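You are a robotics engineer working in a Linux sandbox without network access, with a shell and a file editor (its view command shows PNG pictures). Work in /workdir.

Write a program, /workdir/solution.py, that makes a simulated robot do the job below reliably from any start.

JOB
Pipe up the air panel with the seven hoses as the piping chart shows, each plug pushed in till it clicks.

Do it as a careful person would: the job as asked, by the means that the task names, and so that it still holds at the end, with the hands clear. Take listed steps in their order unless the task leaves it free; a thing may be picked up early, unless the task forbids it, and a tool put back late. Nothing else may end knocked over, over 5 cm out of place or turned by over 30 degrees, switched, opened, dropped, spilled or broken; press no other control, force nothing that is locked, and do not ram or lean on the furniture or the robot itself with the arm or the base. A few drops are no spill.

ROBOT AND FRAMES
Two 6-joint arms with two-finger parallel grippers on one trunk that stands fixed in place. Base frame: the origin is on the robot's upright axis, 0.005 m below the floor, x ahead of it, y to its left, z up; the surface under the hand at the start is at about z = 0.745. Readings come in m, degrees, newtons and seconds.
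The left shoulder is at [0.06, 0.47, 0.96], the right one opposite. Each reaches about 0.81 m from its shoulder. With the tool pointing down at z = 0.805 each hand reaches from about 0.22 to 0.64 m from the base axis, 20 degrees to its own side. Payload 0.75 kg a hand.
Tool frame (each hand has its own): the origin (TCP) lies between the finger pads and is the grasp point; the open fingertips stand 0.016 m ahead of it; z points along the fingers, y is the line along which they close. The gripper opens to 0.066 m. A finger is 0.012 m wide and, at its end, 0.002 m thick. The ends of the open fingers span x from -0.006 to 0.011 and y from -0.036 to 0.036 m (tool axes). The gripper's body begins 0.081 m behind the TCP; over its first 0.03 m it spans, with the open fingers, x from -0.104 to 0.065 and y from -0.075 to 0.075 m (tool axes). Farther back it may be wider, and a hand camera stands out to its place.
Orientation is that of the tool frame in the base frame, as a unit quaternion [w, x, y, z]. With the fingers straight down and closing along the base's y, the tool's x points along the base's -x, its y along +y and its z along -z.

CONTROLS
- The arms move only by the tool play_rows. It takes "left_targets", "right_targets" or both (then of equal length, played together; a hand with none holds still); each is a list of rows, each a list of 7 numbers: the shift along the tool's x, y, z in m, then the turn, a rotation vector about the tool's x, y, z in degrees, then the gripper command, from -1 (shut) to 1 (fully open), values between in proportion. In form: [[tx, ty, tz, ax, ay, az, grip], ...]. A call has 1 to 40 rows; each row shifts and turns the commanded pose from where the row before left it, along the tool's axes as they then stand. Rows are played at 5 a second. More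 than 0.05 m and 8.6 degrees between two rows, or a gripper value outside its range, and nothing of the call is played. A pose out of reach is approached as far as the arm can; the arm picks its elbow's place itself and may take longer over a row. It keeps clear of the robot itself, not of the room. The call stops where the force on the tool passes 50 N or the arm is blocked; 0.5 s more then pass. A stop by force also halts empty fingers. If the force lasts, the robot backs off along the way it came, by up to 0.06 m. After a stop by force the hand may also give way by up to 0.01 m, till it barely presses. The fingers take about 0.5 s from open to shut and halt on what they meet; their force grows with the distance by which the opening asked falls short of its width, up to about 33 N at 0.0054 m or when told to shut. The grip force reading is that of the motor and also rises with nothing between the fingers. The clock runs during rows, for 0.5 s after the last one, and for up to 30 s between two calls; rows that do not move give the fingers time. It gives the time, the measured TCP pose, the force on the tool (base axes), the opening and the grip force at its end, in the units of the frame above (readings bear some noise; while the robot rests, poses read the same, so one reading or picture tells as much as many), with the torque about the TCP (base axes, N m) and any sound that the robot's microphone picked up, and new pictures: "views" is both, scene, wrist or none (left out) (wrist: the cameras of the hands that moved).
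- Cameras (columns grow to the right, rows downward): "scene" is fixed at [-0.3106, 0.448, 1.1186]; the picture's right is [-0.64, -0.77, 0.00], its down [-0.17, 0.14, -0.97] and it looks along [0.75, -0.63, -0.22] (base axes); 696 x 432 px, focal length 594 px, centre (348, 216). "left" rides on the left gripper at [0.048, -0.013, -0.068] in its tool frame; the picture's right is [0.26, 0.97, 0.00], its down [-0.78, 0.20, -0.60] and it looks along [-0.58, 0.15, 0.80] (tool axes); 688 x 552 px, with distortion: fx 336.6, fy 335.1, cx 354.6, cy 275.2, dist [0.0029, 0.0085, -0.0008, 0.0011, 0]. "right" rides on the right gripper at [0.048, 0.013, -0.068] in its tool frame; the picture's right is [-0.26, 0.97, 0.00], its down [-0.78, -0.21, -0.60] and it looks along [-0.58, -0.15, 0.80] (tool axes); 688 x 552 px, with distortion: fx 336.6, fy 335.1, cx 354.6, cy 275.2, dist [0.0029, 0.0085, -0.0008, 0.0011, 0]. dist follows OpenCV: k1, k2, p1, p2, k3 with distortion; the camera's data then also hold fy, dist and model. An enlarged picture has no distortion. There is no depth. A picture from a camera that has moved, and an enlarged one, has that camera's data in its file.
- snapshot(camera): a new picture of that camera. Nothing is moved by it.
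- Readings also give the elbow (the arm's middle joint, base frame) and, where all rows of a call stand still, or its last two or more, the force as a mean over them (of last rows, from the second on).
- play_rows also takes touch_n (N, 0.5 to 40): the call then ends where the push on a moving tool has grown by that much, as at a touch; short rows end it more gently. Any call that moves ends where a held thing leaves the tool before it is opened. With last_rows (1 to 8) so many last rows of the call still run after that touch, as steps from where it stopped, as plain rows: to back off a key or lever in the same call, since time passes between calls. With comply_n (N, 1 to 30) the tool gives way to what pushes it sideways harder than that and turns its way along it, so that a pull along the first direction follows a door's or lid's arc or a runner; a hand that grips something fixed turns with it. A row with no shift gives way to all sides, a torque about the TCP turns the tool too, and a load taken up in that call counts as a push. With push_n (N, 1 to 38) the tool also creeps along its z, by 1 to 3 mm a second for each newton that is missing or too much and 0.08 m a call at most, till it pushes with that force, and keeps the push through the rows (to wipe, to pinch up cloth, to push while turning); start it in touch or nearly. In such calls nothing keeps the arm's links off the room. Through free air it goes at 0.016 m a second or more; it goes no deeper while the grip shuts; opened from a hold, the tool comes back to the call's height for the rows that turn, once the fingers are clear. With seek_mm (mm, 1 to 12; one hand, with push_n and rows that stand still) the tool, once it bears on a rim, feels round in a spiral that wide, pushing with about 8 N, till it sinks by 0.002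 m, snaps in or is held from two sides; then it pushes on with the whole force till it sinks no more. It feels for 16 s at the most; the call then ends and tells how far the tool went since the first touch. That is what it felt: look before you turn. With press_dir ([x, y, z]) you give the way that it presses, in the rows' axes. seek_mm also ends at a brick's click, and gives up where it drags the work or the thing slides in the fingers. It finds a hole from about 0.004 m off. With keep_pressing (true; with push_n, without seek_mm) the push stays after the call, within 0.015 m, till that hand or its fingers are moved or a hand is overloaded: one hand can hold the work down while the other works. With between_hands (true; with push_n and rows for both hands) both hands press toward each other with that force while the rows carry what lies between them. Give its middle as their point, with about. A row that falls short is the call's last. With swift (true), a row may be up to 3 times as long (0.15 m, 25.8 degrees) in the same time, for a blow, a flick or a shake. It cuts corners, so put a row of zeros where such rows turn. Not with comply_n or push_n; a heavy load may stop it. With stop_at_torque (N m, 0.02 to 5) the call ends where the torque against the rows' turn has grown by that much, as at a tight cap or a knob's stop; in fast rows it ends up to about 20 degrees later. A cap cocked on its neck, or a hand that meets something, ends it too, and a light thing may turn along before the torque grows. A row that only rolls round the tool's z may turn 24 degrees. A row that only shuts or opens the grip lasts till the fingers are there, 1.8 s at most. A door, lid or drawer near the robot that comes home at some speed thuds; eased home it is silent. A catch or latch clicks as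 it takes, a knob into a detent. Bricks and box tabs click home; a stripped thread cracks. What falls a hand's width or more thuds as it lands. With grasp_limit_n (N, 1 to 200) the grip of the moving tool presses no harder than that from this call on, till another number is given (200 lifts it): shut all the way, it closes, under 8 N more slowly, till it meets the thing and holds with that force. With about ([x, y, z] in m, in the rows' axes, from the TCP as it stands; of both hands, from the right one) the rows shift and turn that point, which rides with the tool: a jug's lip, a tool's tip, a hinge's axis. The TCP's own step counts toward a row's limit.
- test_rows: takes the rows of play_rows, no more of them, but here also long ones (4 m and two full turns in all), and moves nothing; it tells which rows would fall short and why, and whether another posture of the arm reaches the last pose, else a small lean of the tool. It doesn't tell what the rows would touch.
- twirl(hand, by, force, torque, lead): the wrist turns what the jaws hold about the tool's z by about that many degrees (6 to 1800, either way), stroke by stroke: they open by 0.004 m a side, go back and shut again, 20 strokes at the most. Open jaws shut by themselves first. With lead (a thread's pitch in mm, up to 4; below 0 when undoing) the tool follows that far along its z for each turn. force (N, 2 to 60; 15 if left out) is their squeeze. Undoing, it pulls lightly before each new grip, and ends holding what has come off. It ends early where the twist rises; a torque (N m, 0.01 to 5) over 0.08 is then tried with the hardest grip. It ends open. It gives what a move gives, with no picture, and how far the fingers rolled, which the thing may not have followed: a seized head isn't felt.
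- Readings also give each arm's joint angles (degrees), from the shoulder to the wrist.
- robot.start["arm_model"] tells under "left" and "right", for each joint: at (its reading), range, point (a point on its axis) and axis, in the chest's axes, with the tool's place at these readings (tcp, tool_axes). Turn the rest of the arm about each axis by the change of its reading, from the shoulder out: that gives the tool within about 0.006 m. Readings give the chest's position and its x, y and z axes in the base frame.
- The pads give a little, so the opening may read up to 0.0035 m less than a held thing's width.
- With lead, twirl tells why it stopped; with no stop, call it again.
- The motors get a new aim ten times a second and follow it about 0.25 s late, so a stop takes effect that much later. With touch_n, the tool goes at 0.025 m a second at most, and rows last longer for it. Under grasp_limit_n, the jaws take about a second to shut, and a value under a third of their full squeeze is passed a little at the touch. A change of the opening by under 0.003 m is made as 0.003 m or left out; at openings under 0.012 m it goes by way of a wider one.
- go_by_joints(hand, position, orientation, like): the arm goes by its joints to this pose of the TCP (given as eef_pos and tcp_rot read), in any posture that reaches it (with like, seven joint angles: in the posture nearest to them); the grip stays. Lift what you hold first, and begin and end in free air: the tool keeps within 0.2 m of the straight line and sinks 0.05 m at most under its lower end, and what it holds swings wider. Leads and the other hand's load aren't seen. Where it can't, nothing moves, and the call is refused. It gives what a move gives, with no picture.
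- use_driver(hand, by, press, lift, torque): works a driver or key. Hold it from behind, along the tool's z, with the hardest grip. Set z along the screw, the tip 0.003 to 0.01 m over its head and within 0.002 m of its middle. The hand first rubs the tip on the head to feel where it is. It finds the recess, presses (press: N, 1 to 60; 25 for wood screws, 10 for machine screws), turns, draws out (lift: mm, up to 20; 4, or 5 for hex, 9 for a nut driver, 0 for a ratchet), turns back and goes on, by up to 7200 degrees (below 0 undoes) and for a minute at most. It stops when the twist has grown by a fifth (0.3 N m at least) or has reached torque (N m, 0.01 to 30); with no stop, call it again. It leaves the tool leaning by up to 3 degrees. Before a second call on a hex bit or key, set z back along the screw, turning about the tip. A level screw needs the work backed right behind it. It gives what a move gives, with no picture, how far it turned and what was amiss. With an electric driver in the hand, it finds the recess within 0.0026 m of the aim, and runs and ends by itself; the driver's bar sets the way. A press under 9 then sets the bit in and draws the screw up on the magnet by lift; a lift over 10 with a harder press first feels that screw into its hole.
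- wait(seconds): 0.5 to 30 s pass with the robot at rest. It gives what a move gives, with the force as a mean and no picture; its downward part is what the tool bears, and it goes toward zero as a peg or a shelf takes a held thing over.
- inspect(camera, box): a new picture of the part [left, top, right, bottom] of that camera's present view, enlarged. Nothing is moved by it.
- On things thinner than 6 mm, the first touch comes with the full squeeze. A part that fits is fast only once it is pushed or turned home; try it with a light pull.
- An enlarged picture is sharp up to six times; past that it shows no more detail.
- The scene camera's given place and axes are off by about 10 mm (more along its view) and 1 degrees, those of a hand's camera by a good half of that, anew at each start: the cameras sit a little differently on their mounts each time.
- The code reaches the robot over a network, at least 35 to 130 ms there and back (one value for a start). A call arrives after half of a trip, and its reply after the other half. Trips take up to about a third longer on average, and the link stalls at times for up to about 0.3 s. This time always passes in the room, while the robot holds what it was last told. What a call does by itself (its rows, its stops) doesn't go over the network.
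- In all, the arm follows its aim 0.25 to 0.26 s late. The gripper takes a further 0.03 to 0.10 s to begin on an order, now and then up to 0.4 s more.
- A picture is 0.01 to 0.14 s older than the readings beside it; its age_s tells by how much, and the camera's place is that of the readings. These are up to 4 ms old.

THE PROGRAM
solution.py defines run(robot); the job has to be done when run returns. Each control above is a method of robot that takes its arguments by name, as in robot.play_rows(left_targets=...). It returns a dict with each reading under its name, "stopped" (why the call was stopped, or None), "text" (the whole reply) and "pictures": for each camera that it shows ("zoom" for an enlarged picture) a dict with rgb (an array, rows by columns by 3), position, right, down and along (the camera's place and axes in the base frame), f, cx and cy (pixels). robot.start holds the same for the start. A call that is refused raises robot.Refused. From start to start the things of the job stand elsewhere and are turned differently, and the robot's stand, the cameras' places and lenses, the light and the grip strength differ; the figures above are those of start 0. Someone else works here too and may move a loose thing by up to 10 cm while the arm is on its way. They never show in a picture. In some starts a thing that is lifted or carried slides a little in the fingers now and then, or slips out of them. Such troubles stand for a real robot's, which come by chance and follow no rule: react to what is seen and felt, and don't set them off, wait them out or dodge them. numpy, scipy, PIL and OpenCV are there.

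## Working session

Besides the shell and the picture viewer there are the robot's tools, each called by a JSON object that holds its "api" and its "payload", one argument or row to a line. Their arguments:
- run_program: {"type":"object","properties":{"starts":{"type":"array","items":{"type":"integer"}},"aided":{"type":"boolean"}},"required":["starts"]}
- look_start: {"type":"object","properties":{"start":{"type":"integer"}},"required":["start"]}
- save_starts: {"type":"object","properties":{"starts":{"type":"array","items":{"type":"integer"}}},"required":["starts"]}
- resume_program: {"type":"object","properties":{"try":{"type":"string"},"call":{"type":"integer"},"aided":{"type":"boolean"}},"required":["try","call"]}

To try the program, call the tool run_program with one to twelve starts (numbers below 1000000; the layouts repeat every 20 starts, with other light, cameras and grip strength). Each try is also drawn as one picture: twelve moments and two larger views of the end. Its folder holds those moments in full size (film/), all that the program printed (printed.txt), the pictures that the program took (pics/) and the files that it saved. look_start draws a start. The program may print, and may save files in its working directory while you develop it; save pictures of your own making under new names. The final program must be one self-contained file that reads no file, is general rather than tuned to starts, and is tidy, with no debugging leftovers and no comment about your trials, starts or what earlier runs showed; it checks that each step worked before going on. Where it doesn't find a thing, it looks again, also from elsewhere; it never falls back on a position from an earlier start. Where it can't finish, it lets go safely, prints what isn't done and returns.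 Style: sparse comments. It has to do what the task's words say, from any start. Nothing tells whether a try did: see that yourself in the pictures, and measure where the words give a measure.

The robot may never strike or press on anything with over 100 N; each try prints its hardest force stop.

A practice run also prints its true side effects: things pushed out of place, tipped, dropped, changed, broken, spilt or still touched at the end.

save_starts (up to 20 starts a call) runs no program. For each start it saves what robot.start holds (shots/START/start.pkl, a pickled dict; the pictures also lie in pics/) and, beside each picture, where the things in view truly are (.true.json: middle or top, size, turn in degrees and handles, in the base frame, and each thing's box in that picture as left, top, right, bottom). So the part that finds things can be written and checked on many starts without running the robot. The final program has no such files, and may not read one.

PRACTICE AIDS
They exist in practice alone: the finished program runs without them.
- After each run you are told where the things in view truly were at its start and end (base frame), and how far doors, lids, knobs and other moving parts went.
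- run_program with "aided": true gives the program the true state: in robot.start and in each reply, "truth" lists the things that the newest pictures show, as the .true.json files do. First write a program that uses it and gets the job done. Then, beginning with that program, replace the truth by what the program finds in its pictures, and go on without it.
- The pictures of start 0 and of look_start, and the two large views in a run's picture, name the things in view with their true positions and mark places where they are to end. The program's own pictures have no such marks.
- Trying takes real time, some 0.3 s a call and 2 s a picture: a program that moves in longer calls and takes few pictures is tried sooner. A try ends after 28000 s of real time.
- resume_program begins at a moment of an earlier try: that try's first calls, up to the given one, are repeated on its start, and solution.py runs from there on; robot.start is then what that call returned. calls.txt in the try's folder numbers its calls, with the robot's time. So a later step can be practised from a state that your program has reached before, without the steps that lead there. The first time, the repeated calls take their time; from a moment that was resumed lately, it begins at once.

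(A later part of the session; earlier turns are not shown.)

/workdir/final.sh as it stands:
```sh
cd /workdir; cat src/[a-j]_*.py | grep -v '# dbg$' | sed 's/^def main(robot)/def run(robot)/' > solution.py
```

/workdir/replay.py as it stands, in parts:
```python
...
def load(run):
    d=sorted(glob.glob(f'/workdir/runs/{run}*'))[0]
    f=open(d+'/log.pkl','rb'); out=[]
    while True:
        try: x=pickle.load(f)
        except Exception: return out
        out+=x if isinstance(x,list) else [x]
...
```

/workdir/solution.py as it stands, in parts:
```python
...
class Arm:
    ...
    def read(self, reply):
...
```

View /tmp/m.png

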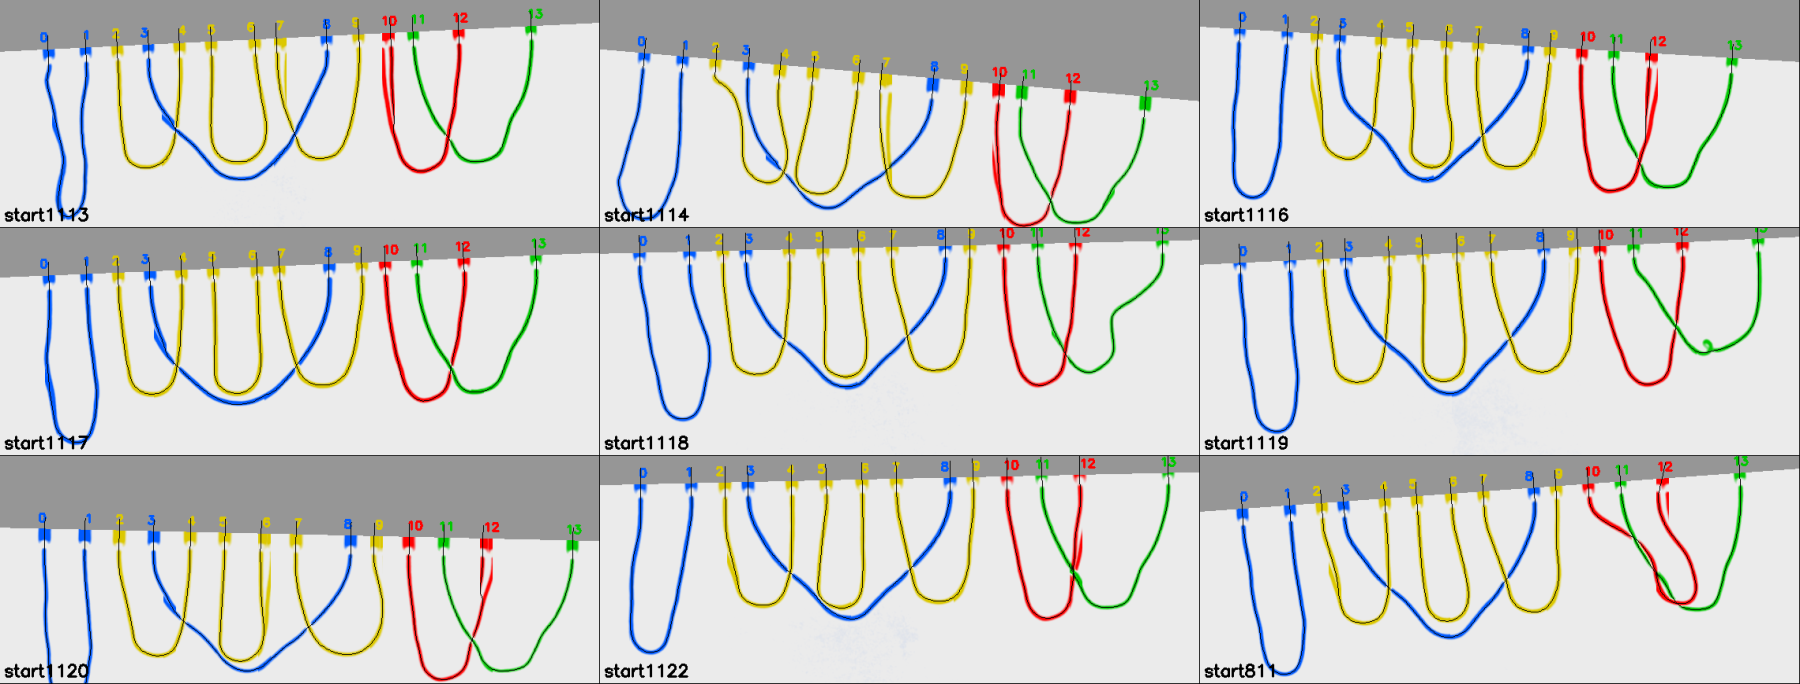

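```bash
cd /workdir; cp solution.py dev_v7.py; sh final.sh; wc solution.py; awk 'length>120{print FILENAME": "FNR}' solution.py; grep -n "dbg\|note(\|traceback\|GUESS\|STEPS\|ROBOT\|open(\|imwrite\|truth" solution.py; grep -n "#" solution.py; cat > /tmp/un.py <<'E'
import ast,collections,re
s=open('/workdir/solution.py').read(); t=ast.parse(s)
loads=collections.Counter(); stores=collections.Counter()
for n in ast.walk(t):
    if isinstance(n,ast.Name): (loads if isinstance(n.ctx,ast.Load) else stores)[n.id]+=1
    elif isinstance(n,ast.Attribute): (loads if isinstance(n.ctx,ast.Load) else stores)[n.attr]+=1
    elif isinstance(n,(ast.FunctionDef,ast.ClassDef)): stores[n.name]+=1
print('unused',[k for k in stores if not loads[k]])
for f in ast.walk(t):
    if isinstance(f,ast.FunctionDef):
        L={n.id for n in ast.walk(f) if isinstance(n,ast.Name) and isinstance(n.ctx,ast.Load)}
        S={n.id for n in ast.walk(f) if isinstance(n,ast.Name) and isinstance(n.ctx,ast.Store)}|{a.arg for a in f.args.args}
        u=S-L-{'_','self'}
        if u: print(f.name,u)
import builtins
alls={n.id for n in ast.walk(t) if isinstance(n,ast.Name) and isinstance(n.ctx,ast.Store)}|{a.arg for a in ast.walk(t) if isinstance(a,ast.arg)}|{n.name for n in ast.walk(t) if isinstance(n,(ast.FunctionDef,ast.ClassDef))}
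print('undefined',{n.id for n in ast.walk(t) if isinstance(n,ast.Name)}-alls-set(dir(builtins)))
E
python /tmp/un.py; sed -n '/^def yellow/,/^TINTS/p' solution.py | head -5; grep -v '# dbg$' src/c_panel.py
```

```text
 1825 11379 92120 solution.py
21:# Proportions of the panel and the plugs; their size and place are measured.
22:# Panel axes: x into the ports, y along the row of labels, z up from the manifold's top.
33:PINCH = 12 * MM  # the opening as read with a sleeve between the pads
34:# One finger in tool axes, from its inner face outward: its end, and a section farther back.
219:    # Joint offsets, give under weight, shift and turn of the camera, blur of label edges.
662:# Hue and its leeway (degrees), and the chroma that counts in full.
768:# Yaw, pitch and roll of the hand (degrees), the camera's distance, and how far beyond a label it aims.
1674:        # A blocked arm drops its command, and the push with it.
1706:            # The touch on the ring tells how far along the line of sight the mouth lies.
1791:        # A plug that resists may have a loose hose in its way; it is pressed again when the rest is done.
unused ['__init__', '_']
undefined {'cv2', 'itertools', 'least_squares', 'np', 'ndi', 'namedtuple', 'Rotation'}


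def edge_offsets(field, uv, normals, reach, step=0.5):
    """Where the field falls most steeply along each normal: offsets (pixels) and slopes."""
    s = np.arange(-reach, reach + 0.01, step)
    at = uv[:, None] + s[:, None] * normals[:, None]
    slope = -np.gradient(sample(field, at), step, axis=1)
    peak = slope.max(1)
    w = np.maximum(slope - 0.5 * peak[:, None], 0) * (np.abs(s - s[slope.argmax(1)][:, None]) < 3) + 1e-9
    return (w * s).sum(1) / w.sum(1), peak


def refine_quad(field, quad):
    for _ in range(2):
        lines = []
        for a, b in zip(quad, np.roll(quad, -1, 0)):
            length, along = norm(b - a), unit(b - a)
            out = np.array([along[1], -along[0]])
            out *= np.sign(out @ (a - quad.mean(0)))
            trim = min(2.5, length / 4)
            t = np.linspace(trim, length - trim, max(4, int(length / 1.5)))
            e, _ = edge_offsets(field, a + t[:, None] * along, np.tile(out, (len(t), 1)), 3, 0.25)
            miss = 0 * t
            for _ in range(4):
                line = np.polyfit(t, e, 1, w=1 / np.hypot(1, miss / 0.25))
                miss = e - np.polyval(line, t)
            if np.median(np.abs(miss)) > 0.3:
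                return None
            lines.append(np.cross([*(a + line[1] * out), 1], [*(b + np.polyval(line, length) * out), 1]))
        corners = np.cross(np.roll(lines, 1, 0), lines)
        if np.abs(corners[:, :2] - quad * corners[:, 2:]).max() > 6 * np.abs(corners[:, 2]).min():
            return None
        quad = corners[:, :2] / corners[:, 2:]
    return quad


def find_labels(view):
    """Corners of the yellow, lettered rectangles, in normalised picture coordinates."""
    if view.quads is not None:
        return view.quads
    f = cv2.GaussianBlur(view.rgb.astype(np.float32), (0, 0), 0.7)
    yellow = np.minimum(f[..., 0], f[..., 1]) - f[..., 2]
    mask = ((yellow > 35) & (yellow > 0.28 * f.max(2))).astype(np.uint8)
    found = []
    for contour in cv2.findContours(mask, cv2.RETR_EXTERNAL, cv2.CHAIN_APPROX_NONE)[0]:
        hull = cv2.convexHull(contour)
        area = cv2.contourArea(hull)
        if area < 130 or len(hull) < 4 or cv2.contourArea(contour) < 0.55 * area:
            continue
        quad = cv2.approxPolyN(hull, 4, ensure_convex=True).reshape(-1, 2).astype(np.float32)
        if len(quad) != 4 or cv2.contourArea(quad) > 1.15 * area or not view.inside(quad).all():
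            continue
        inner = cv2.fillConvexPoly(0 * mask, np.int32(np.round(0.2 * quad.mean(0) + 0.8 * quad)), 1)
        dark, light = np.percentile(f[..., 1][inner > 0], [4, 70])
        quad = refine_quad(yellow, quad.astype(float)) if dark < 0.75 * light else None
        if quad is not None:
            found.append(view.normalised(quad))
    view.quads = np.reshape(found, (-1, 4, 2))
    return view.quads


def corner_order(corners, model):
    return norm((model - model.mean(0))[:, None] - (corners - corners.mean(0))).argmin(1)


def finger_mask(views):
    """The large patches low in the picture that stay dark from view to view."""
    light = np.percentile([v.rgb.max(2) for v in views], 80, axis=0)
    dark = ndi.label(ndi.binary_opening(light < 0.54 * np.percentile(light[:300], 80)))[0]
    return (dark > 0) & (np.bincount(dark[200:].ravel(), minlength=dark.max() + 1)[dark] > 0.02 * dark.size)


def find_fingertips(arm, views):
    """The fingertips' corners in tool axes and where the camera sees them."""
    view, dark = views[0], finger_mask(views)
    light = np.percentile([v.rgb.max(2) for v in views], 65, axis=0).astype(np.float32)
    shade = -np.minimum(cv2.GaussianBlur(light, (0, 0), 0.8), 0.85 * np.median(light[:120]))
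    arm.blind = ndi.binary_dilation(dark, iterations=5)
    to_edge = ndi.distance_transform_edt(dark) + ndi.distance_transform_edt(~dark)
    t, M = arm.mount()
    shape = fingers(view.opening, 0.6)

    def corners(d):
        return (shape - t - d[:3]) @ rot(d[3:]) @ M

    edges = []
    for k, uv in enumerate(view.pixels(corners(np.zeros(6)))):
        hull = cv2.convexHull(np.float32(uv), returnPoints=False).ravel()
        edges += [(k, a, b) for a, b in zip(hull, np.roll(hull, 1)) if min(a, b) < 4 and norm(uv[a] - uv[b]) > 15]
    k, a, b = np.repeat(edges, 10, axis=0).T
    part = np.tile(np.linspace(0.15, 0.85, 10), len(edges))[:, None]

    def outline(d):
        uv = view.pixels(corners(d))
        normals = unit(uv[k, b] - uv[k, a])[:, ::-1] * [1, -1]
        normals *= np.sign((normals * (uv[k, a] - uv.mean(1)[k])).sum(1))[:, None]
        return uv[k, a] + part * (uv[k, b] - uv[k, a]), normals

    shifts = np.transpose(grid(*[np.arange(-22, 23, 2) * MM] * 3))
    samples = (shape[k, a] + part * (shape[k, b] - shape[k, a]))[::2]
    gaps = [sample(to_edge, view.pixels((point - t - shifts) @ M)) for point in samples]
    d = np.r_[shifts[np.sum(np.square(gaps), axis=0).argmin()], np.zeros(3)]
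    for reach in (12, 5, 3):
        uv, normals = outline(d)
        seen = uv + edge_offsets(shade, uv, normals, reach)[0][:, None] * normals
        fit = least_squares(lambda x: np.r_[((outline(x)[0] - seen) * normals).sum(1), x[:3] / 0.01, x[3:] / 0.005],
                            d, x_scale=MM, loss="cauchy", f_scale=reach / 4)
        d = fit.x
    local = corners(d)[:, :2].reshape(-1, 3)
    if np.percentile(np.abs(fit.fun), 85) > 2.5:
        return None
    return shape[:, :2].reshape(-1, 3), local[:, :2] / local[:, 2:]


class Panel:
    """Place, turn and size of the panel, fitted together with the errors of both arms."""

    FOCAL = 336

    def __init__(self, arms, views):
        self.arms, self.views, self.tips = arms, views, {}
        self.par = np.array([0.55, 0.25, 0.785, 0.0, 1.0])

    def world(self, points, par=None):
        par = self.par if par is None else par
        return (points * par[4]) @ rot(UP * par[3]).T + par[:3]

    def local(self, points):
        n = points.shape[-1]
        return (points - self.par[:n]) @ rot(UP * self.yaw)[:n, :n]

    @property
    def scale(self):
        return self.par[4]

    @property
    def yaw(self):
        return self.par[3]

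    @property
    def inward(self):
        return heading(self.yaw)

    @property
    def table(self):
        return self.par[2] + TABLE_Z * self.scale

    def mouth(self, port):
        return self.world(MOUTHS[port])

    def guess(self):
        """Find the row of labels before anything is calibrated."""
        named = [view for view in self.views if self.recognise(view, [0.1, 0.3, 0.02, 0.06, 0.06, 0.2])]
        if not named:
            return False
        best = max(named, key=lambda view: len(view.ids))
        places = best.on_level(best.corners, self.par[2]).mean(1)
        self.par[3] = -np.polyfit(places[:, 1], places[:, 0], 1)[0]
        self.par[:2] += (places - self.world(LABELS[best.ids].mean(1))).mean(0)[:2]
        for view in self.views:
            self.recognise(view)
        if len({i for view in self.views for i in view.ids}) < 5:
            return False
        self.fit()
        return True

    def recognise(self, view, spread=(0.03, 0.03, 0.02, 0.06, 0.06, 0.1)):
        """Name the labels of a view whose place is known only roughly, by the pattern of their gaps:
        each two neighbours are tried as each two labels. False if another naming fits nearly as well."""
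        quads, namings = find_labels(view), []
        xy = view.on_level(quads, self.par[2])[..., :2]
        sides = np.sort(norm(xy - np.roll(xy, 1, 1)), 1)[:, 1:3]
        row = np.flatnonzero((np.abs(sides / LABEL_SIZE - 1.05) < [0.45, 0.3]).all(1))
        row = row[np.argsort(-xy[row, :, 1].mean(1))]
        for pair, i in itertools.product(zip(row, row[1:]), range(13)):
            if abs(norm(np.subtract(*xy[list(pair)].mean(1))) / (PORT_Y[i] - PORT_Y[i + 1]) - 1.05) < 0.25:
                view.ids = np.array([i, i + 1])
                view.corners = np.array([quads[k, corner_order(xy[k], CORNERS * LABEL_SIZE)] for k in pair])
                for slack in (6 * MM, 3 * MM):
                    self.adjust(view, spread)
                    self.match(view, slack)
                if len(view.ids) >= 3:
                    names = set(zip(view.ids, view.corners[..., 0].max(1)))
                    namings.append((self.adjust(view, spread) - 15 * len(names), names, view.ids, view.corners))
        view.place()
        view.ids, view.corners = np.zeros(0, int), np.zeros((0, 4, 2))
        if namings:
            least, best, ids, corners = min(namings, key=lambda naming: naming[0])
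            if len(best) >= 4 and all(cost > least + 10 or names & best for cost, names, *_ in namings):
                view.ids, view.corners = ids, corners
        return len(view.ids) > 0

    def match(self, view, slack):
        """Name the labels of a view from the calibration; slack in metres."""
        local = (self.world(LABELS) - view.eye) @ view.R
        depth = np.maximum(local[..., 2:], 1e-3)
        model, ids, corners = local[..., :2] / depth, [], []
        for quad in find_labels(view):
            i = norm(model.mean(1) - quad.mean(0)).argmin()
            quad = quad[corner_order(quad, model[i])]
            miss = (quad - model[i]) * depth[i]
            shift, pixel = miss.mean(0), depth[i, 0, 0] / view.focal[0]
            if norm(shift) < slack and np.abs(miss - shift).max() < 0.4 * MM + 0.1 * slack + pixel:
                ids.append(i)
                corners.append(quad)
        view.ids, view.corners = np.array(ids, int), np.array(corners).reshape(-1, 4, 2)
        return len(ids)

    def match_all(self, slack, arms):
        for view in self.views:
            if view.arm in arms:
                self.match(view, slack)

    def named(self, arm):
        return [view for view in self.views if view.arm is arm and len(view.ids)]

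    @staticmethod
    def label_misses(points, corners, eye, R, blur):
        local = (points - eye[..., None, :]) @ R
        n = local[..., :2] / local[..., 2:]
        return n - (unit(np.roll(n, 1, 1) - n) + unit(np.roll(n, -1, 1) - n)) * blur - corners

    def fit(self):
        data = []
        for arm in self.arms:
            views = self.named(arm)
            if views:
                owner = np.concatenate([[k] * len(v.ids) for k, v in enumerate(views)])
                data.append((arm, np.array([v.q for v in views]), owner, np.concatenate([v.ids for v in views]),
                             np.concatenate([v.corners for v in views]), np.array([v.focal[0] for v in views])[owner]))

        def misses(x):
            labels, out = self.world(LABELS, x[:5]), [(x[:5] - self.par) / [0.1, 0.1, 0.05, 0.1, 0.1]]
            for (arm, q, owner, ids, corners, focal), par in zip(data, x[5:].reshape(len(data), -1)):
                eye, R = arm.camera(q, par)
                blur = (par[18] / focal)[:, None, None]
                e = self.FOCAL * self.label_misses(labels[ids], corners, eye[owner], R[owner], blur)
                shared = np.stack([np.bincount(owner, v) / np.bincount(owner) for v in e.mean(1).T], -1)
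                out += [2.5 * (e - shared[owner, None]).ravel(), 1.5 * shared.ravel(), par / Arm.SPREAD]
                if self.tips.get(arm):
                    points, seen = self.tips[arm]
                    t, M = arm.mount(par)
                    local = (points - t) @ M
                    out.append(2 * self.FOCAL * (local[:, :2] / local[:, 2:] - seen).ravel())
            return np.concatenate(out)

        x = np.concatenate([self.par] + [d[0].par for d in data])
        x = least_squares(misses, x, x_scale=np.r_[[0.01] * 5, np.tile(Arm.SPREAD, len(data))],
                          loss="soft_l1", f_scale=2.0, max_nfev=40).x
        self.par = x[:5]
        for d, par in zip(data, x[5:].reshape(len(data), -1)):
            d[0].par = par
        for view in self.views:
            view.place()
        return np.median(np.abs(misses(x)))

    def adjust(self, view, spread):
        """Shift and turn a view, within a spread, so that it fits its labels; gives the misfit left."""
        view.place()
        points, blur = self.world(LABELS)[view.ids], view.arm.par[18] / view.focal[0]

        def misses(d):
            e = self.label_misses(points, view.corners, view.eye + d[:3], rot(d[3:]) @ view.R, blur)
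            return np.r_[e.ravel() * view.focal[0] / 0.25, d / spread]

        fit = least_squares(misses, np.zeros(6), x_scale=spread, loss="soft_l1", f_scale=2.0)
        view.eye, view.R = view.eye + fit.x[:3], rot(fit.x[3:]) @ view.R
        return fit.cost

    def settle(self, view):
        """Correct the view's own place by the labels that it shows."""
        if self.match(view, 9 * MM):
            self.adjust(view, [0.7 * MM] * 3 + [0.003] * 3)
```

{"api": "run_program", "payload": {
  "starts": [2001,2003,2004,2005,2006,2007,2008]
}}

```text
start 2001: the program ran to its end; ended at 1096 s after 564 calls; force stops 0; side effects: none; picture: runs/033_start2001/film.png
truly, at the start (base frame, m): blue hose middle [0.347, 0.157, 0.743]; blue plug middle [0.459, 0.11, 0.745], turned -112.0 degrees; blue plug middle [0.406, 0.06, 0.745], turned -150.0 degrees; blue hose middle [0.378, 0.3, 0.741]; blue plug middle [0.502, 0.322, 0.745], turned -94.0 degrees; blue plug middle [0.483, 0.291, 0.745], turned -71.0 degrees; yellow hose middle [0.426, 0.373, 0.741]; yellow plug middle [0.479, 0.438, 0.745], turned -58.0 degrees; yellow plug middle [0.52, 0.409, 0.745], turned -70.0 degrees; yellow hose middle [0.341, -0.059, 0.741]; yellow plug middle [0.447, -0.072, 0.745], turned -84.0 degrees; yellow plug middle [0.4, -0.046, 0.745], turned -71.0 degrees; yellow hose middle [0.441, 0.149, 0.741]; yellow plug middle [0.521, 0.198, 0.745], turned -72.0 degrees; yellow plug middle [0.536, 0.152, 0.745], turned -73.0 degrees; red hose middle [0.368, -0.132, 0.743]
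truly, at the end (base frame, m): blue hose middle [0.463, 0.187, 0.753]; blue plug middle [0.553, 0.311, 0.77], turned -86.0 degrees; blue hose middle [0.433, 0.411, 0.754]; blue plug middle [0.546, 0.448, 0.77], turned -87.0 degrees; blue plug middle [0.549, 0.39, 0.77], turned -87.0 degrees; yellow hose middle [0.466, 0.3, 0.755]; yellow plug middle [0.552, 0.351, 0.77], turned -87.0 degrees; yellow hose middle [0.478, 0.069, 0.755]; yellow plug middle [0.567, 0.028, 0.769], turned -86.0 degrees; yellow hose middle [0.47, 0.189, 0.756]; yellow plug middle [0.558, 0.222, 0.769], turned -87.0 degrees; yellow plug middle [0.56, 0.168, 0.769], turned -87.0 degrees; red hose middle [0.474, -0.059, 0.757]; red plug middle [0.569, -0.011, 0.769], turned -86.0 degrees; red plug middle [0.574, -0.106, 0.769], turned -87.0 degrees; green hose middle [0.488, -0.148, 0.754]
Clicked home: the blue hose from REGULATOR OUT to MANIFOLD IN
Clicked home: the blue hose from MANIFOLD 2 to VALVE P
Clicked home: the yellow hose from MANIFOLD 1 to START 1 IN
Clicked home: the yellow hose from START 1 OUT to START 2 IN
Clicked home: the yellow hose from START 2 OUT to VALVE X
Clicked home: the red hose from VALVE A to CYLINDER DOWN
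Clicked home: the green hose from VALVE B to CYLINDER UP

start 2003: the program ran to its end; ended at 1059 s after 567 calls; force stops 0; side effects: none; picture: runs/033_start2003/film.png
truly, at the start (base frame, m): blue hose middle [0.344, -0.193, 0.739]; blue plug middle [0.445, -0.136, 0.743], turned -76.0 degrees; blue plug middle [0.472, -0.214, 0.743], turned -92.0 degrees; blue hose middle [0.388, -0.037, 0.74]; blue plug middle [0.35, 0.071, 0.743], turned 1.0 degrees; blue plug middle [0.443, 0.085, 0.743], turned -16.0 degrees; yellow hose middle [0.303, 0.209, 0.739]; yellow plug middle [0.405, 0.224, 0.743], turned -94.0 degrees; yellow plug middle [0.379, 0.158, 0.743], turned -103.0 degrees; yellow hose middle [0.323, -0.346, 0.741]; yellow plug middle [0.411, -0.295, 0.743], turned -70.0 degrees; yellow plug middle [0.415, -0.368, 0.743], turned -85.0 degrees; yellow hose middle [0.413, -0.037, 0.739]; yellow plug middle [0.494, -0.021, 0.743], turned -88.0 degrees; yellow plug middle [0.511, -0.059, 0.743], turned -103.0 degrees; red hose middle [0.361, -0.415, 0.739]
truly, at the end (base frame, m): blue hose middle [0.455, -0.052, 0.754]; blue plug middle [0.548, 0.079, 0.767], turned -88.0 degrees; blue plug middle [0.556, -0.168, 0.767], turned -89.0 degrees; blue hose middle [0.429, 0.181, 0.761]; blue plug middle [0.545, 0.158, 0.768], turned 91.0 degrees; blue plug middle [0.543, 0.218, 0.768], turned 92.0 degrees; yellow hose middle [0.459, 0.068, 0.756]; yellow plug middle [0.546, 0.119, 0.768], turned -88.0 degrees; yellow plug middle [0.549, 0.028, 0.768], turned -89.0 degrees; yellow hose middle [0.467, -0.159, 0.755]; yellow plug middle [0.553, -0.106, 0.768], turned -88.0 degrees; yellow plug middle [0.557, -0.208,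 0.768], turned -88.0 degrees; yellow hose middle [0.463, -0.04, 0.754]; yellow plug middle [0.551, -0.012, 0.768], turned -88.0 degrees; yellow plug middle [0.552, -0.067, 0.768], turned -88.0 degrees; red hose middle [0.461, -0.299, 0.753]
Clicked home: the blue hose from REGULATOR OUT to MANIFOLD IN
Clicked home: the blue hose from MANIFOLD 2 to VALVE P
Clicked home: the yellow hose from MANIFOLD 1 to START 1 IN
Clicked home: the yellow hose from START 1 OUT to START 2 IN
Clicked home: the yellow hose from START 2 OUT to VALVE X
Clicked home: the red hose from VALVE A to CYLINDER DOWN
Clicked home: the green hose from VALVE B to CYLINDER UP

start 2004: the program ran to its end; ended at 1683 s after 839 calls; force stops 0; side effects: none; picture: runs/033_start2004/film.png
truly, at the start (base frame, m): blue hose middle [0.411, 0.066, 0.733]; blue plug middle [0.532, 0.1, 0.737], turned -84.0 degrees; blue plug middle [0.522, 0.029, 0.737], turned -96.0 degrees; blue hose middle [0.407, 0.184, 0.734]; blue plug middle [0.501, 0.257, 0.737], turned -64.0 degrees; blue plug middle [0.521, 0.214, 0.737], turned -66.0 degrees; yellow hose middle [0.444, 0.431, 0.733]; yellow plug middle [0.542, 0.452, 0.737], turned -111.0 degrees; yellow plug middle [0.508, 0.343, 0.737], turned -131.0 degrees; yellow hose middle [0.326, -0.157, 0.734]; yellow plug middle [0.395, -0.103, 0.737], turned -73.0 degrees; yellow plug middle [0.424, -0.141, 0.737], turned -67.0 degrees; yellow hose middle [0.388, 0.154, 0.736]; yellow plug middle [0.482, 0.169, 0.737], turned -93.0 degrees; yellow plug middle [0.474, 0.126, 0.737], turned -91.0 degrees; red hose middle [0.4, -0.212, 0.733]
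truly, at the end (base frame, m): blue hose middle [0.465, 0.126, 0.744]; blue plug middle [0.568, 0.242, 0.76], turned -91.0 degrees; blue hose middle [0.458, 0.348, 0.747]; blue plug middle [0.571, 0.375, 0.761], turned -90.0 degrees; blue plug middle [0.571, 0.319, 0.76], turned -92.0 degrees; yellow hose middle [0.481, 0.234, 0.747]; yellow plug middle [0.57, 0.281, 0.761], turned -92.0 degrees; yellow plug middle [0.567, 0.193, 0.76], turned -92.0 degrees; yellow hose middle [0.474, 0.022, 0.748]; yellow plug middle [0.56, -0.032, 0.761], turned -92.0 degrees; yellow hose middle [0.484, 0.112, 0.746]; yellow plug middle [0.564, 0.156, 0.761], turned -92.0 degrees; red hose middle [0.46, -0.123, 0.748]; red plug middle [0.559, -0.069, 0.76], turned -92.0 degrees; red plug middle [0.556, -0.162, 0.761], turned -92.0 degrees; green hose middle [0.461, -0.181, 0.746]
Trying again: the fingers don't hold the right thing
Trying again: the plug isn't where it was
Trying again: the fingers don't hold the right thing
Trying again: the plug isn't where it was
Trying again: the fingers don't hold the right thing
Clicked home: the blue hose from REGULATOR OUT to MANIFOLD IN
Clicked home: the blue hose from MANIFOLD 2 to VALVE P
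Clicked home: the yellow hose from MANIFOLD 1 to START 1 IN
Clicked home: the yellow hose from START 1 OUT to START 2 IN
Clicked home: the yellow hose from START 2 OUT to VALVE X
Clicked home: the red hose from VALVE A to CYLINDER DOWN
Clicked home: the green hose from VALVE B to CYLINDER UP

start 2005: the program ran to its end; ended at 951 s after 511 calls; force stops 0; side effects: none; picture: runs/033_start2005/film.png
truly, at the start (base frame, m): blue hose middle [0.403, 0.011, 0.737]; blue plug middle [0.521, 0.05, 0.74], turned -79.0 degrees; blue plug middle [0.508, 0.025, 0.74], turned -68.0 degrees; blue hose middle [0.392, 0.293, 0.736]; blue plug middle [0.51, 0.286, 0.74], turned -105.0 degrees; blue plug middle [0.498, 0.239, 0.74], turned -105.0 degrees; yellow hose middle [0.265, 0.243, 0.737]; yellow plug middle [0.303, 0.334, 0.74], turned -59.0 degrees; yellow plug middle [0.374, 0.249, 0.74], turned -69.0 degrees; yellow hose middle [0.45, -0.171, 0.737]; yellow plug middle [0.524, -0.133, 0.74], turned -82.0 degrees; yellow plug middle [0.549, -0.161, 0.74], turned -76.0 degrees; yellow hose middle [0.323, 0.161, 0.737]; yellow plug middle [0.412, 0.176, 0.74], turned -101.0 degrees; yellow plug middle [0.408, 0.101, 0.74], turned -115.0 degrees; red hose middle [0.393, -0.304, 0.737]
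truly, at the end (base frame, m): blue hose middle [0.438, 0.115, 0.748]; blue plug middle [0.527, 0.246, 0.764], turned -85.0 degrees; blue plug middle [0.545, 0.009, 0.764], turned -86.0 degrees; blue hose middle [0.404, 0.344, 0.749]; blue plug middle [0.516, 0.379, 0.764], turned -85.0 degrees; blue plug middle [0.521, 0.322, 0.764], turned -85.0 degrees; yellow hose middle [0.44, 0.23, 0.75]; yellow plug middle [0.523, 0.284, 0.764], turned -86.0 degrees; yellow plug middle [0.53, 0.197, 0.764], turned -86.0 degrees; yellow hose middle [0.457, 0.015, 0.753]; yellow plug middle [0.541, 0.068, 0.764], turned -85.0 degrees; yellow plug middle [0.548, -0.03, 0.765], turned -86.0 degrees; yellow hose middle [0.446, 0.127, 0.751]; yellow plug middle [0.532, 0.159, 0.764], turned -86.0 degrees; yellow plug middle [0.536, 0.106, 0.764], turned -85.0 degrees; red hose middle [0.457, -0.118, 0.751]
Clicked home: the blue hose from REGULATOR OUT to MANIFOLD IN
Clicked home: the blue hose from MANIFOLD 2 to VALVE P
Clicked home: the yellow hose from MANIFOLD 1 to START 1 IN
Clicked home: the yellow hose from START 1 OUT to START 2 IN
Clicked home: the yellow hose from START 2 OUT to VALVE X
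Clicked home: the red hose from VALVE A to CYLINDER DOWN
Clicked home: the green hose from VALVE B to CYLINDER UP

start 2006: the program ran to its end; ended at 998 s after 535 calls; force stops 0; side effects: none; picture: runs/033_start2006/film.png
truly, at the start (base frame, m): blue hose middle [0.277, -0.221, 0.746]; blue plug middle [0.384, -0.192, 0.748], turned -95.0 degrees; blue plug middle [0.401, -0.238, 0.748], turned -86.0 degrees; blue hose middle [0.317, 0.043, 0.745]; blue plug middle [0.411, 0.017, 0.748], turned -68.0 degrees; blue plug middle [0.437, 0.038, 0.748], turned -109.0 degrees; yellow hose middle [0.328, 0.177, 0.745]; yellow plug middle [0.422, 0.166, 0.748], turned -125.0 degrees; yellow plug middle [0.388, 0.097, 0.748], turned -120.0 degrees; yellow hose middle [0.28, -0.375, 0.746]; yellow plug middle [0.389, -0.358, 0.748], turned -89.0 degrees; yellow plug middle [0.347, -0.43, 0.748], turned -102.0 degrees; yellow hose middle [0.314, -0.15, 0.746]; yellow plug middle [0.389, -0.087, 0.748], turned -60.0 degrees; yellow plug middle [0.402, -0.133, 0.748], turned -63.0 degrees; red hose middle [0.323, -0.413, 0.744]
truly, at the end (base frame, m): blue hose middle [0.39, -0.124, 0.756]; blue plug middle [0.496, -0.015, 0.773], turned -94.0 degrees; blue plug middle [0.477, -0.258, 0.772], turned -95.0 degrees; blue hose middle [0.391, 0.1, 0.758]; blue plug middle [0.507, 0.122, 0.773], turned -94.0 degrees; blue plug middle [0.502, 0.064, 0.773], turned -95.0 degrees; yellow hose middle [0.407, -0.014, 0.761]; yellow plug middle [0.499, 0.025, 0.773], turned -94.0 degrees; yellow plug middle [0.492, -0.065, 0.773], turned -95.0 degrees; yellow hose middle [0.391, -0.24, 0.758]; yellow plug middle [0.482, -0.197, 0.773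], turned -94.0 degrees; yellow plug middle [0.474, -0.298, 0.773], turned -95.0 degrees; yellow hose middle [0.408, -0.145, 0.761]; yellow plug middle [0.489, -0.105, 0.773], turned 86.0 degrees; yellow plug middle [0.485, -0.158, 0.773], turned 85.0 degrees; red hose middle [0.369, -0.378, 0.757]
Clicked home: the blue hose from REGULATOR OUT to MANIFOLD IN
Clicked home: the blue hose from MANIFOLD 2 to VALVE P
Clicked home: the yellow hose from MANIFOLD 1 to START 1 IN
Clicked home: the yellow hose from START 1 OUT to START 2 IN
Clicked home: the yellow hose from START 2 OUT to VALVE X
Clicked home: the red hose from VALVE A to CYLINDER DOWN
Clicked home: the green hose from VALVE B to CYLINDER UP

start 2007: the program ran to its end; ended at 1025 s after 540 calls; force stops 0; side effects: none; picture: runs/033_start2007/film.png
truly, at the start (base frame, m): blue hose middle [0.366, -0.113, 0.735]; blue plug middle [0.484, -0.111, 0.739], turned -101.0 degrees; blue plug middle [0.475, -0.158, 0.739], turned -101.0 degrees; blue hose middle [0.266, -0.062, 0.735]; blue plug middle [0.359, 0.005, 0.739], turned -81.0 degrees; blue plug middle [0.398, -0.079, 0.739], turned -85.0 degrees; yellow hose middle [0.425, 0.247, 0.735]; yellow plug middle [0.52, 0.27, 0.739], turned -78.0 degrees; yellow plug middle [0.509, 0.223, 0.739], turned -88.0 degrees; yellow hose middle [0.33, -0.353, 0.735]; yellow plug middle [0.406, -0.308, 0.739], turned -78.0 degrees; yellow plug middle [0.426, -0.345, 0.739], turned -80.0 degrees; yellow hose middle [0.432, 0.024, 0.735]; yellow plug middle [0.529, -0.023, 0.739], turned -128.0 degrees; yellow plug middle [0.461, -0.049, 0.739], turned -105.0 degrees; red hose middle [0.454, -0.543, 0.735]
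truly, at the end (base frame, m): blue hose middle [0.443, -0.041, 0.75]; blue plug middle [0.538, 0.08, 0.763], turned -89.0 degrees; blue plug middle [0.544, -0.161, 0.763], turned -89.0 degrees; blue hose middle [0.424, 0.201, 0.746]; blue plug middle [0.535, 0.214, 0.763], turned -89.0 degrees; blue plug middle [0.536, 0.157, 0.763], turned -89.0 degrees; yellow hose middle [0.45, 0.071, 0.749]; yellow plug middle [0.538, 0.118, 0.763], turned -89.0 degrees; yellow plug middle [0.54, 0.03, 0.763], turned -89.0 degrees; yellow hose middle [0.456, -0.153, 0.749]; yellow plug middle [0.542, -0.101, 0.763], turned -88.0 degrees; yellow plug middle [0.545, -0.2, 0.763], turned -88.0 degrees; yellow hose middle [0.452, -0.032, 0.751]; yellow plug middle [0.54, -0.009, 0.763], turned -89.0 degrees; yellow plug middle [0.542, -0.062, 0.763], turned -88.0 degrees; red hose middle [0.448, -0.285, 0.749]
Clicked home: the blue hose from REGULATOR OUT to MANIFOLD IN
Clicked home: the blue hose from MANIFOLD 2 to VALVE P
Clicked home: the yellow hose from MANIFOLD 1 to START 1 IN
Clicked home: the yellow hose from START 1 OUT to START 2 IN
Clicked home: the yellow hose from START 2 OUT to VALVE X
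Clicked home: the red hose from VALVE A to CYLINDER DOWN
Clicked home: the green hose from VALVE B to CYLINDER UP

start 2008: the program ran to its end; ended at 1223 s after 613 calls; force stops 0; side effects: none; picture: runs/033_start2008/film.png
truly, at the start (base frame, m): blue hose middle [0.395, 0.067, 0.747]; blue plug middle [0.469, -0.018, 0.75], turned -118.0 degrees; blue plug middle [0.515, 0.069, 0.75], turned -91.0 degrees; blue hose middle [0.351, 0.112, 0.748]; blue plug middle [0.354, 0.223, 0.75], turned -22.0 degrees; blue plug middle [0.405, 0.224, 0.75], turned -16.0 degrees; yellow hose middle [0.391, 0.369, 0.747]; yellow plug middle [0.492, 0.347, 0.75], turned -107.0 degrees; yellow plug middle [0.43, 0.284, 0.75], turned -133.0 degrees; yellow hose middle [0.345, -0.2, 0.747]; yellow plug middle [0.431, -0.193, 0.75], turned -93.0 degrees; yellow plug middle [0.434, -0.245, 0.75], turned -105.0 degrees; yellow hose middle [0.429, 0.154, 0.747]; yellow plug middle [0.531, 0.163, 0.75], turned -98.0 degrees; yellow plug middle [0.499, 0.117, 0.75], turned -129.0 degrees; red hose middle [0.346, -0.359, 0.746]
truly, at the end (base frame, m): blue hose middle [0.462, 0.112, 0.763]; blue plug middle [0.549, -0.001, 0.774], turned -88.0 degrees; blue plug middle [0.536, 0.235, 0.774], turned -86.0 degrees; blue hose middle [0.415, 0.336, 0.759]; blue plug middle [0.528, 0.368, 0.774], turned -87.0 degrees; blue plug middle [0.532, 0.311, 0.774], turned -87.0 degrees; yellow hose middle [0.448, 0.225, 0.761]; yellow plug middle [0.533, 0.273, 0.774], turned -87.0 degrees; yellow plug middle [0.539, 0.186, 0.774], turned -87.0 degrees; yellow hose middle [0.463, 0.018, 0.762]; yellow plug middle [0.545, 0.059, 0.774], turned -87.0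 degrees; yellow plug middle [0.551, -0.039, 0.774], turned -88.0 degrees; yellow hose middle [0.46, 0.095, 0.759]; yellow plug middle [0.541, 0.149, 0.774], turned -87.0 degrees; yellow plug middle [0.543, 0.097, 0.774], turned -87.0 degrees; red hose middle [0.457, -0.122, 0.76]
Clicked home: the blue hose from REGULATOR OUT to MANIFOLD IN
Clicked home: the blue hose from MANIFOLD 2 to VALVE P
Clicked home: the yellow hose from MANIFOLD 1 to START 1 IN
Clicked home: the yellow hose from START 1 OUT to START 2 IN
Clicked home: the yellow hose from START 2 OUT to VALVE X
Clicked home: the red hose from VALVE A to CYLINDER DOWN
Clicked home: the green hose from VALVE B to CYLINDER UP
```

```bash
cd /workdir; cp solution.py final_v7.py; cp -r src src_v7; ls runs/033_start2004 runs/033_start2004/film; ls runs/033_start2004/pics | wc -l; ls runs/033_start2004/pics | tail -6; tail -3 runs/033_start2004/calls.txt
```

```text
runs/033_start2004:
calls.txt
film
film.png
pics
printed.txt
solution.py

runs/033_start2004/film:
00_0s.png
01_56s.png
02_102s.png
03_158s.png
04_248s.png
05_386s.png
06_602s.png
07_788s.png
08_971s.png
09_1137s.png
10_1399s.png
11_1683s.png
810
900_right.json
900_right.png
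902_right.json
902_right.png
903_right.json
903_right.png
837 1674.5 s play_rows
838 1676.1 s play_rows
839 1682.8 s play_rows
```

View /workdir/runs/033_start2004/film.png

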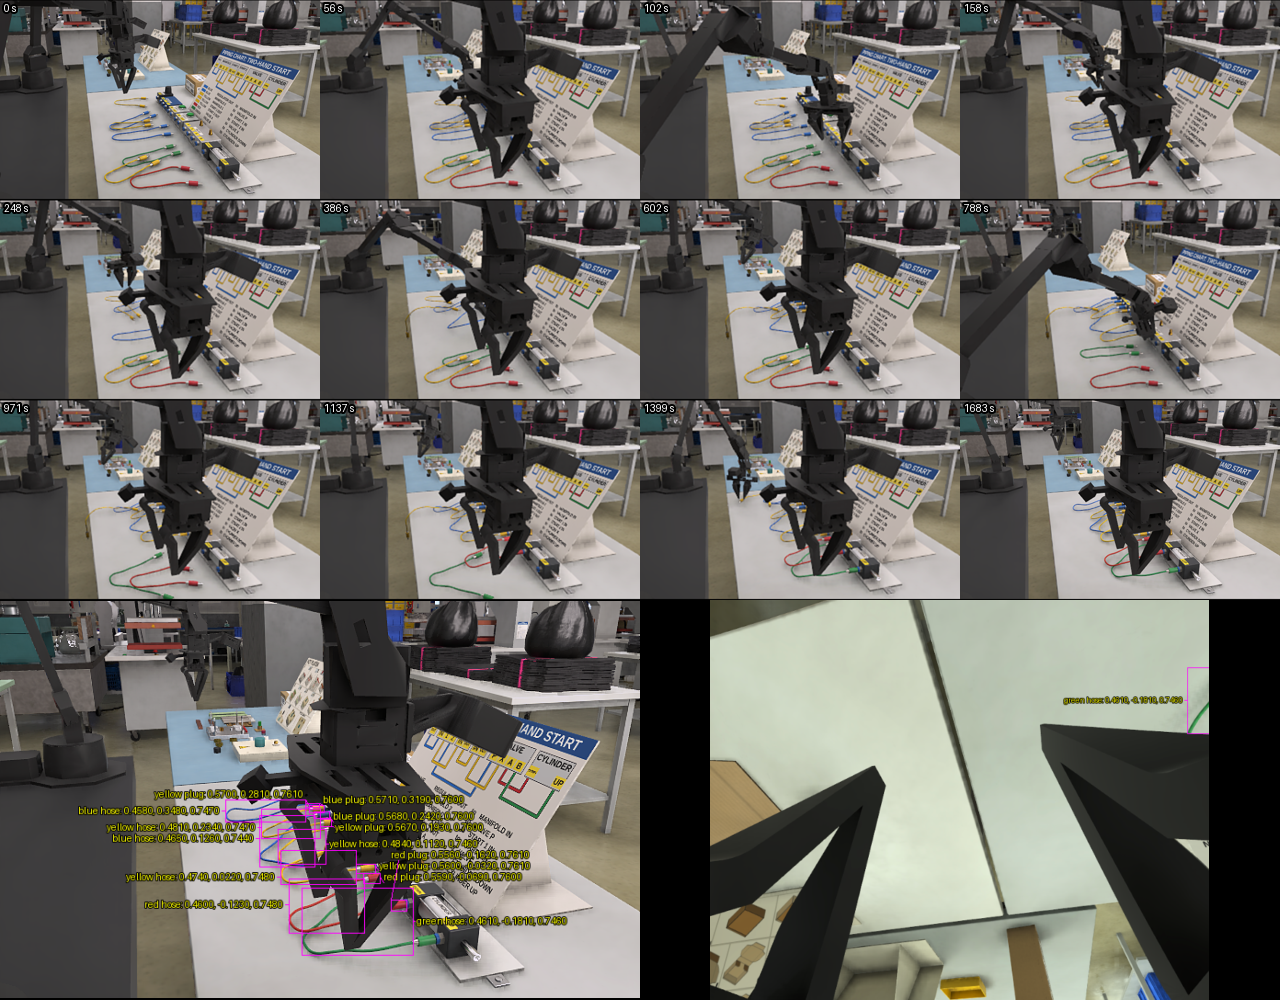

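```bash
cd /workdir; cat > last.py <<'E'
import sys,glob,json,cv2,numpy as np
rows=[]
for d in sorted(glob.glob('/workdir/runs/%s_start*'%sys.argv[1])):
    js=sorted(glob.glob(d+'/pics/*.json'),key=lambda f:int(f.split('/')[-1].split('_')[0]))
    got={}
    for f in js[::-1][:8]:
        c=json.load(open(f))
        if 'zoom' in f or c['position'][2]<0.95: break
        got.setdefault(round(c['position'][1]/0.14-0.5),(f,c))
    tiles=[]
    for k in sorted(got)[::-1]:
        f,c=got[k]; im=cv2.imread(f[:-4]+'png')
        x,y=np.meshgrid(np.linspace(0.65,0.28,250),c['position'][1]+np.linspace(0.19,-0.19,260),indexing='ij')
        P=np.stack([x,y,0*x+0.76],-1)-c['position']
        z=P@c['along']; u=c['cx']+c['f']*(P@c['right'])/z; v=c['cy']+c['f']*(P@c['down'])/z
        t=cv2.remap(im,np.float32(u),np.float32(v),cv2.INTER_AREA); t[:,-2:]=255; tiles.append(t)
    tiles=(tiles+[0*tiles[0]]*7)[:7]
    r=np.hstack(tiles); cv2.putText(r,d.split('_')[-1],(3,240),0,.7,(255,0,255),2); rows.append(r)
cv2.imwrite('/tmp/m.png',np.vstack(rows))
E
python last.py 033
```

```text
(no output)
```

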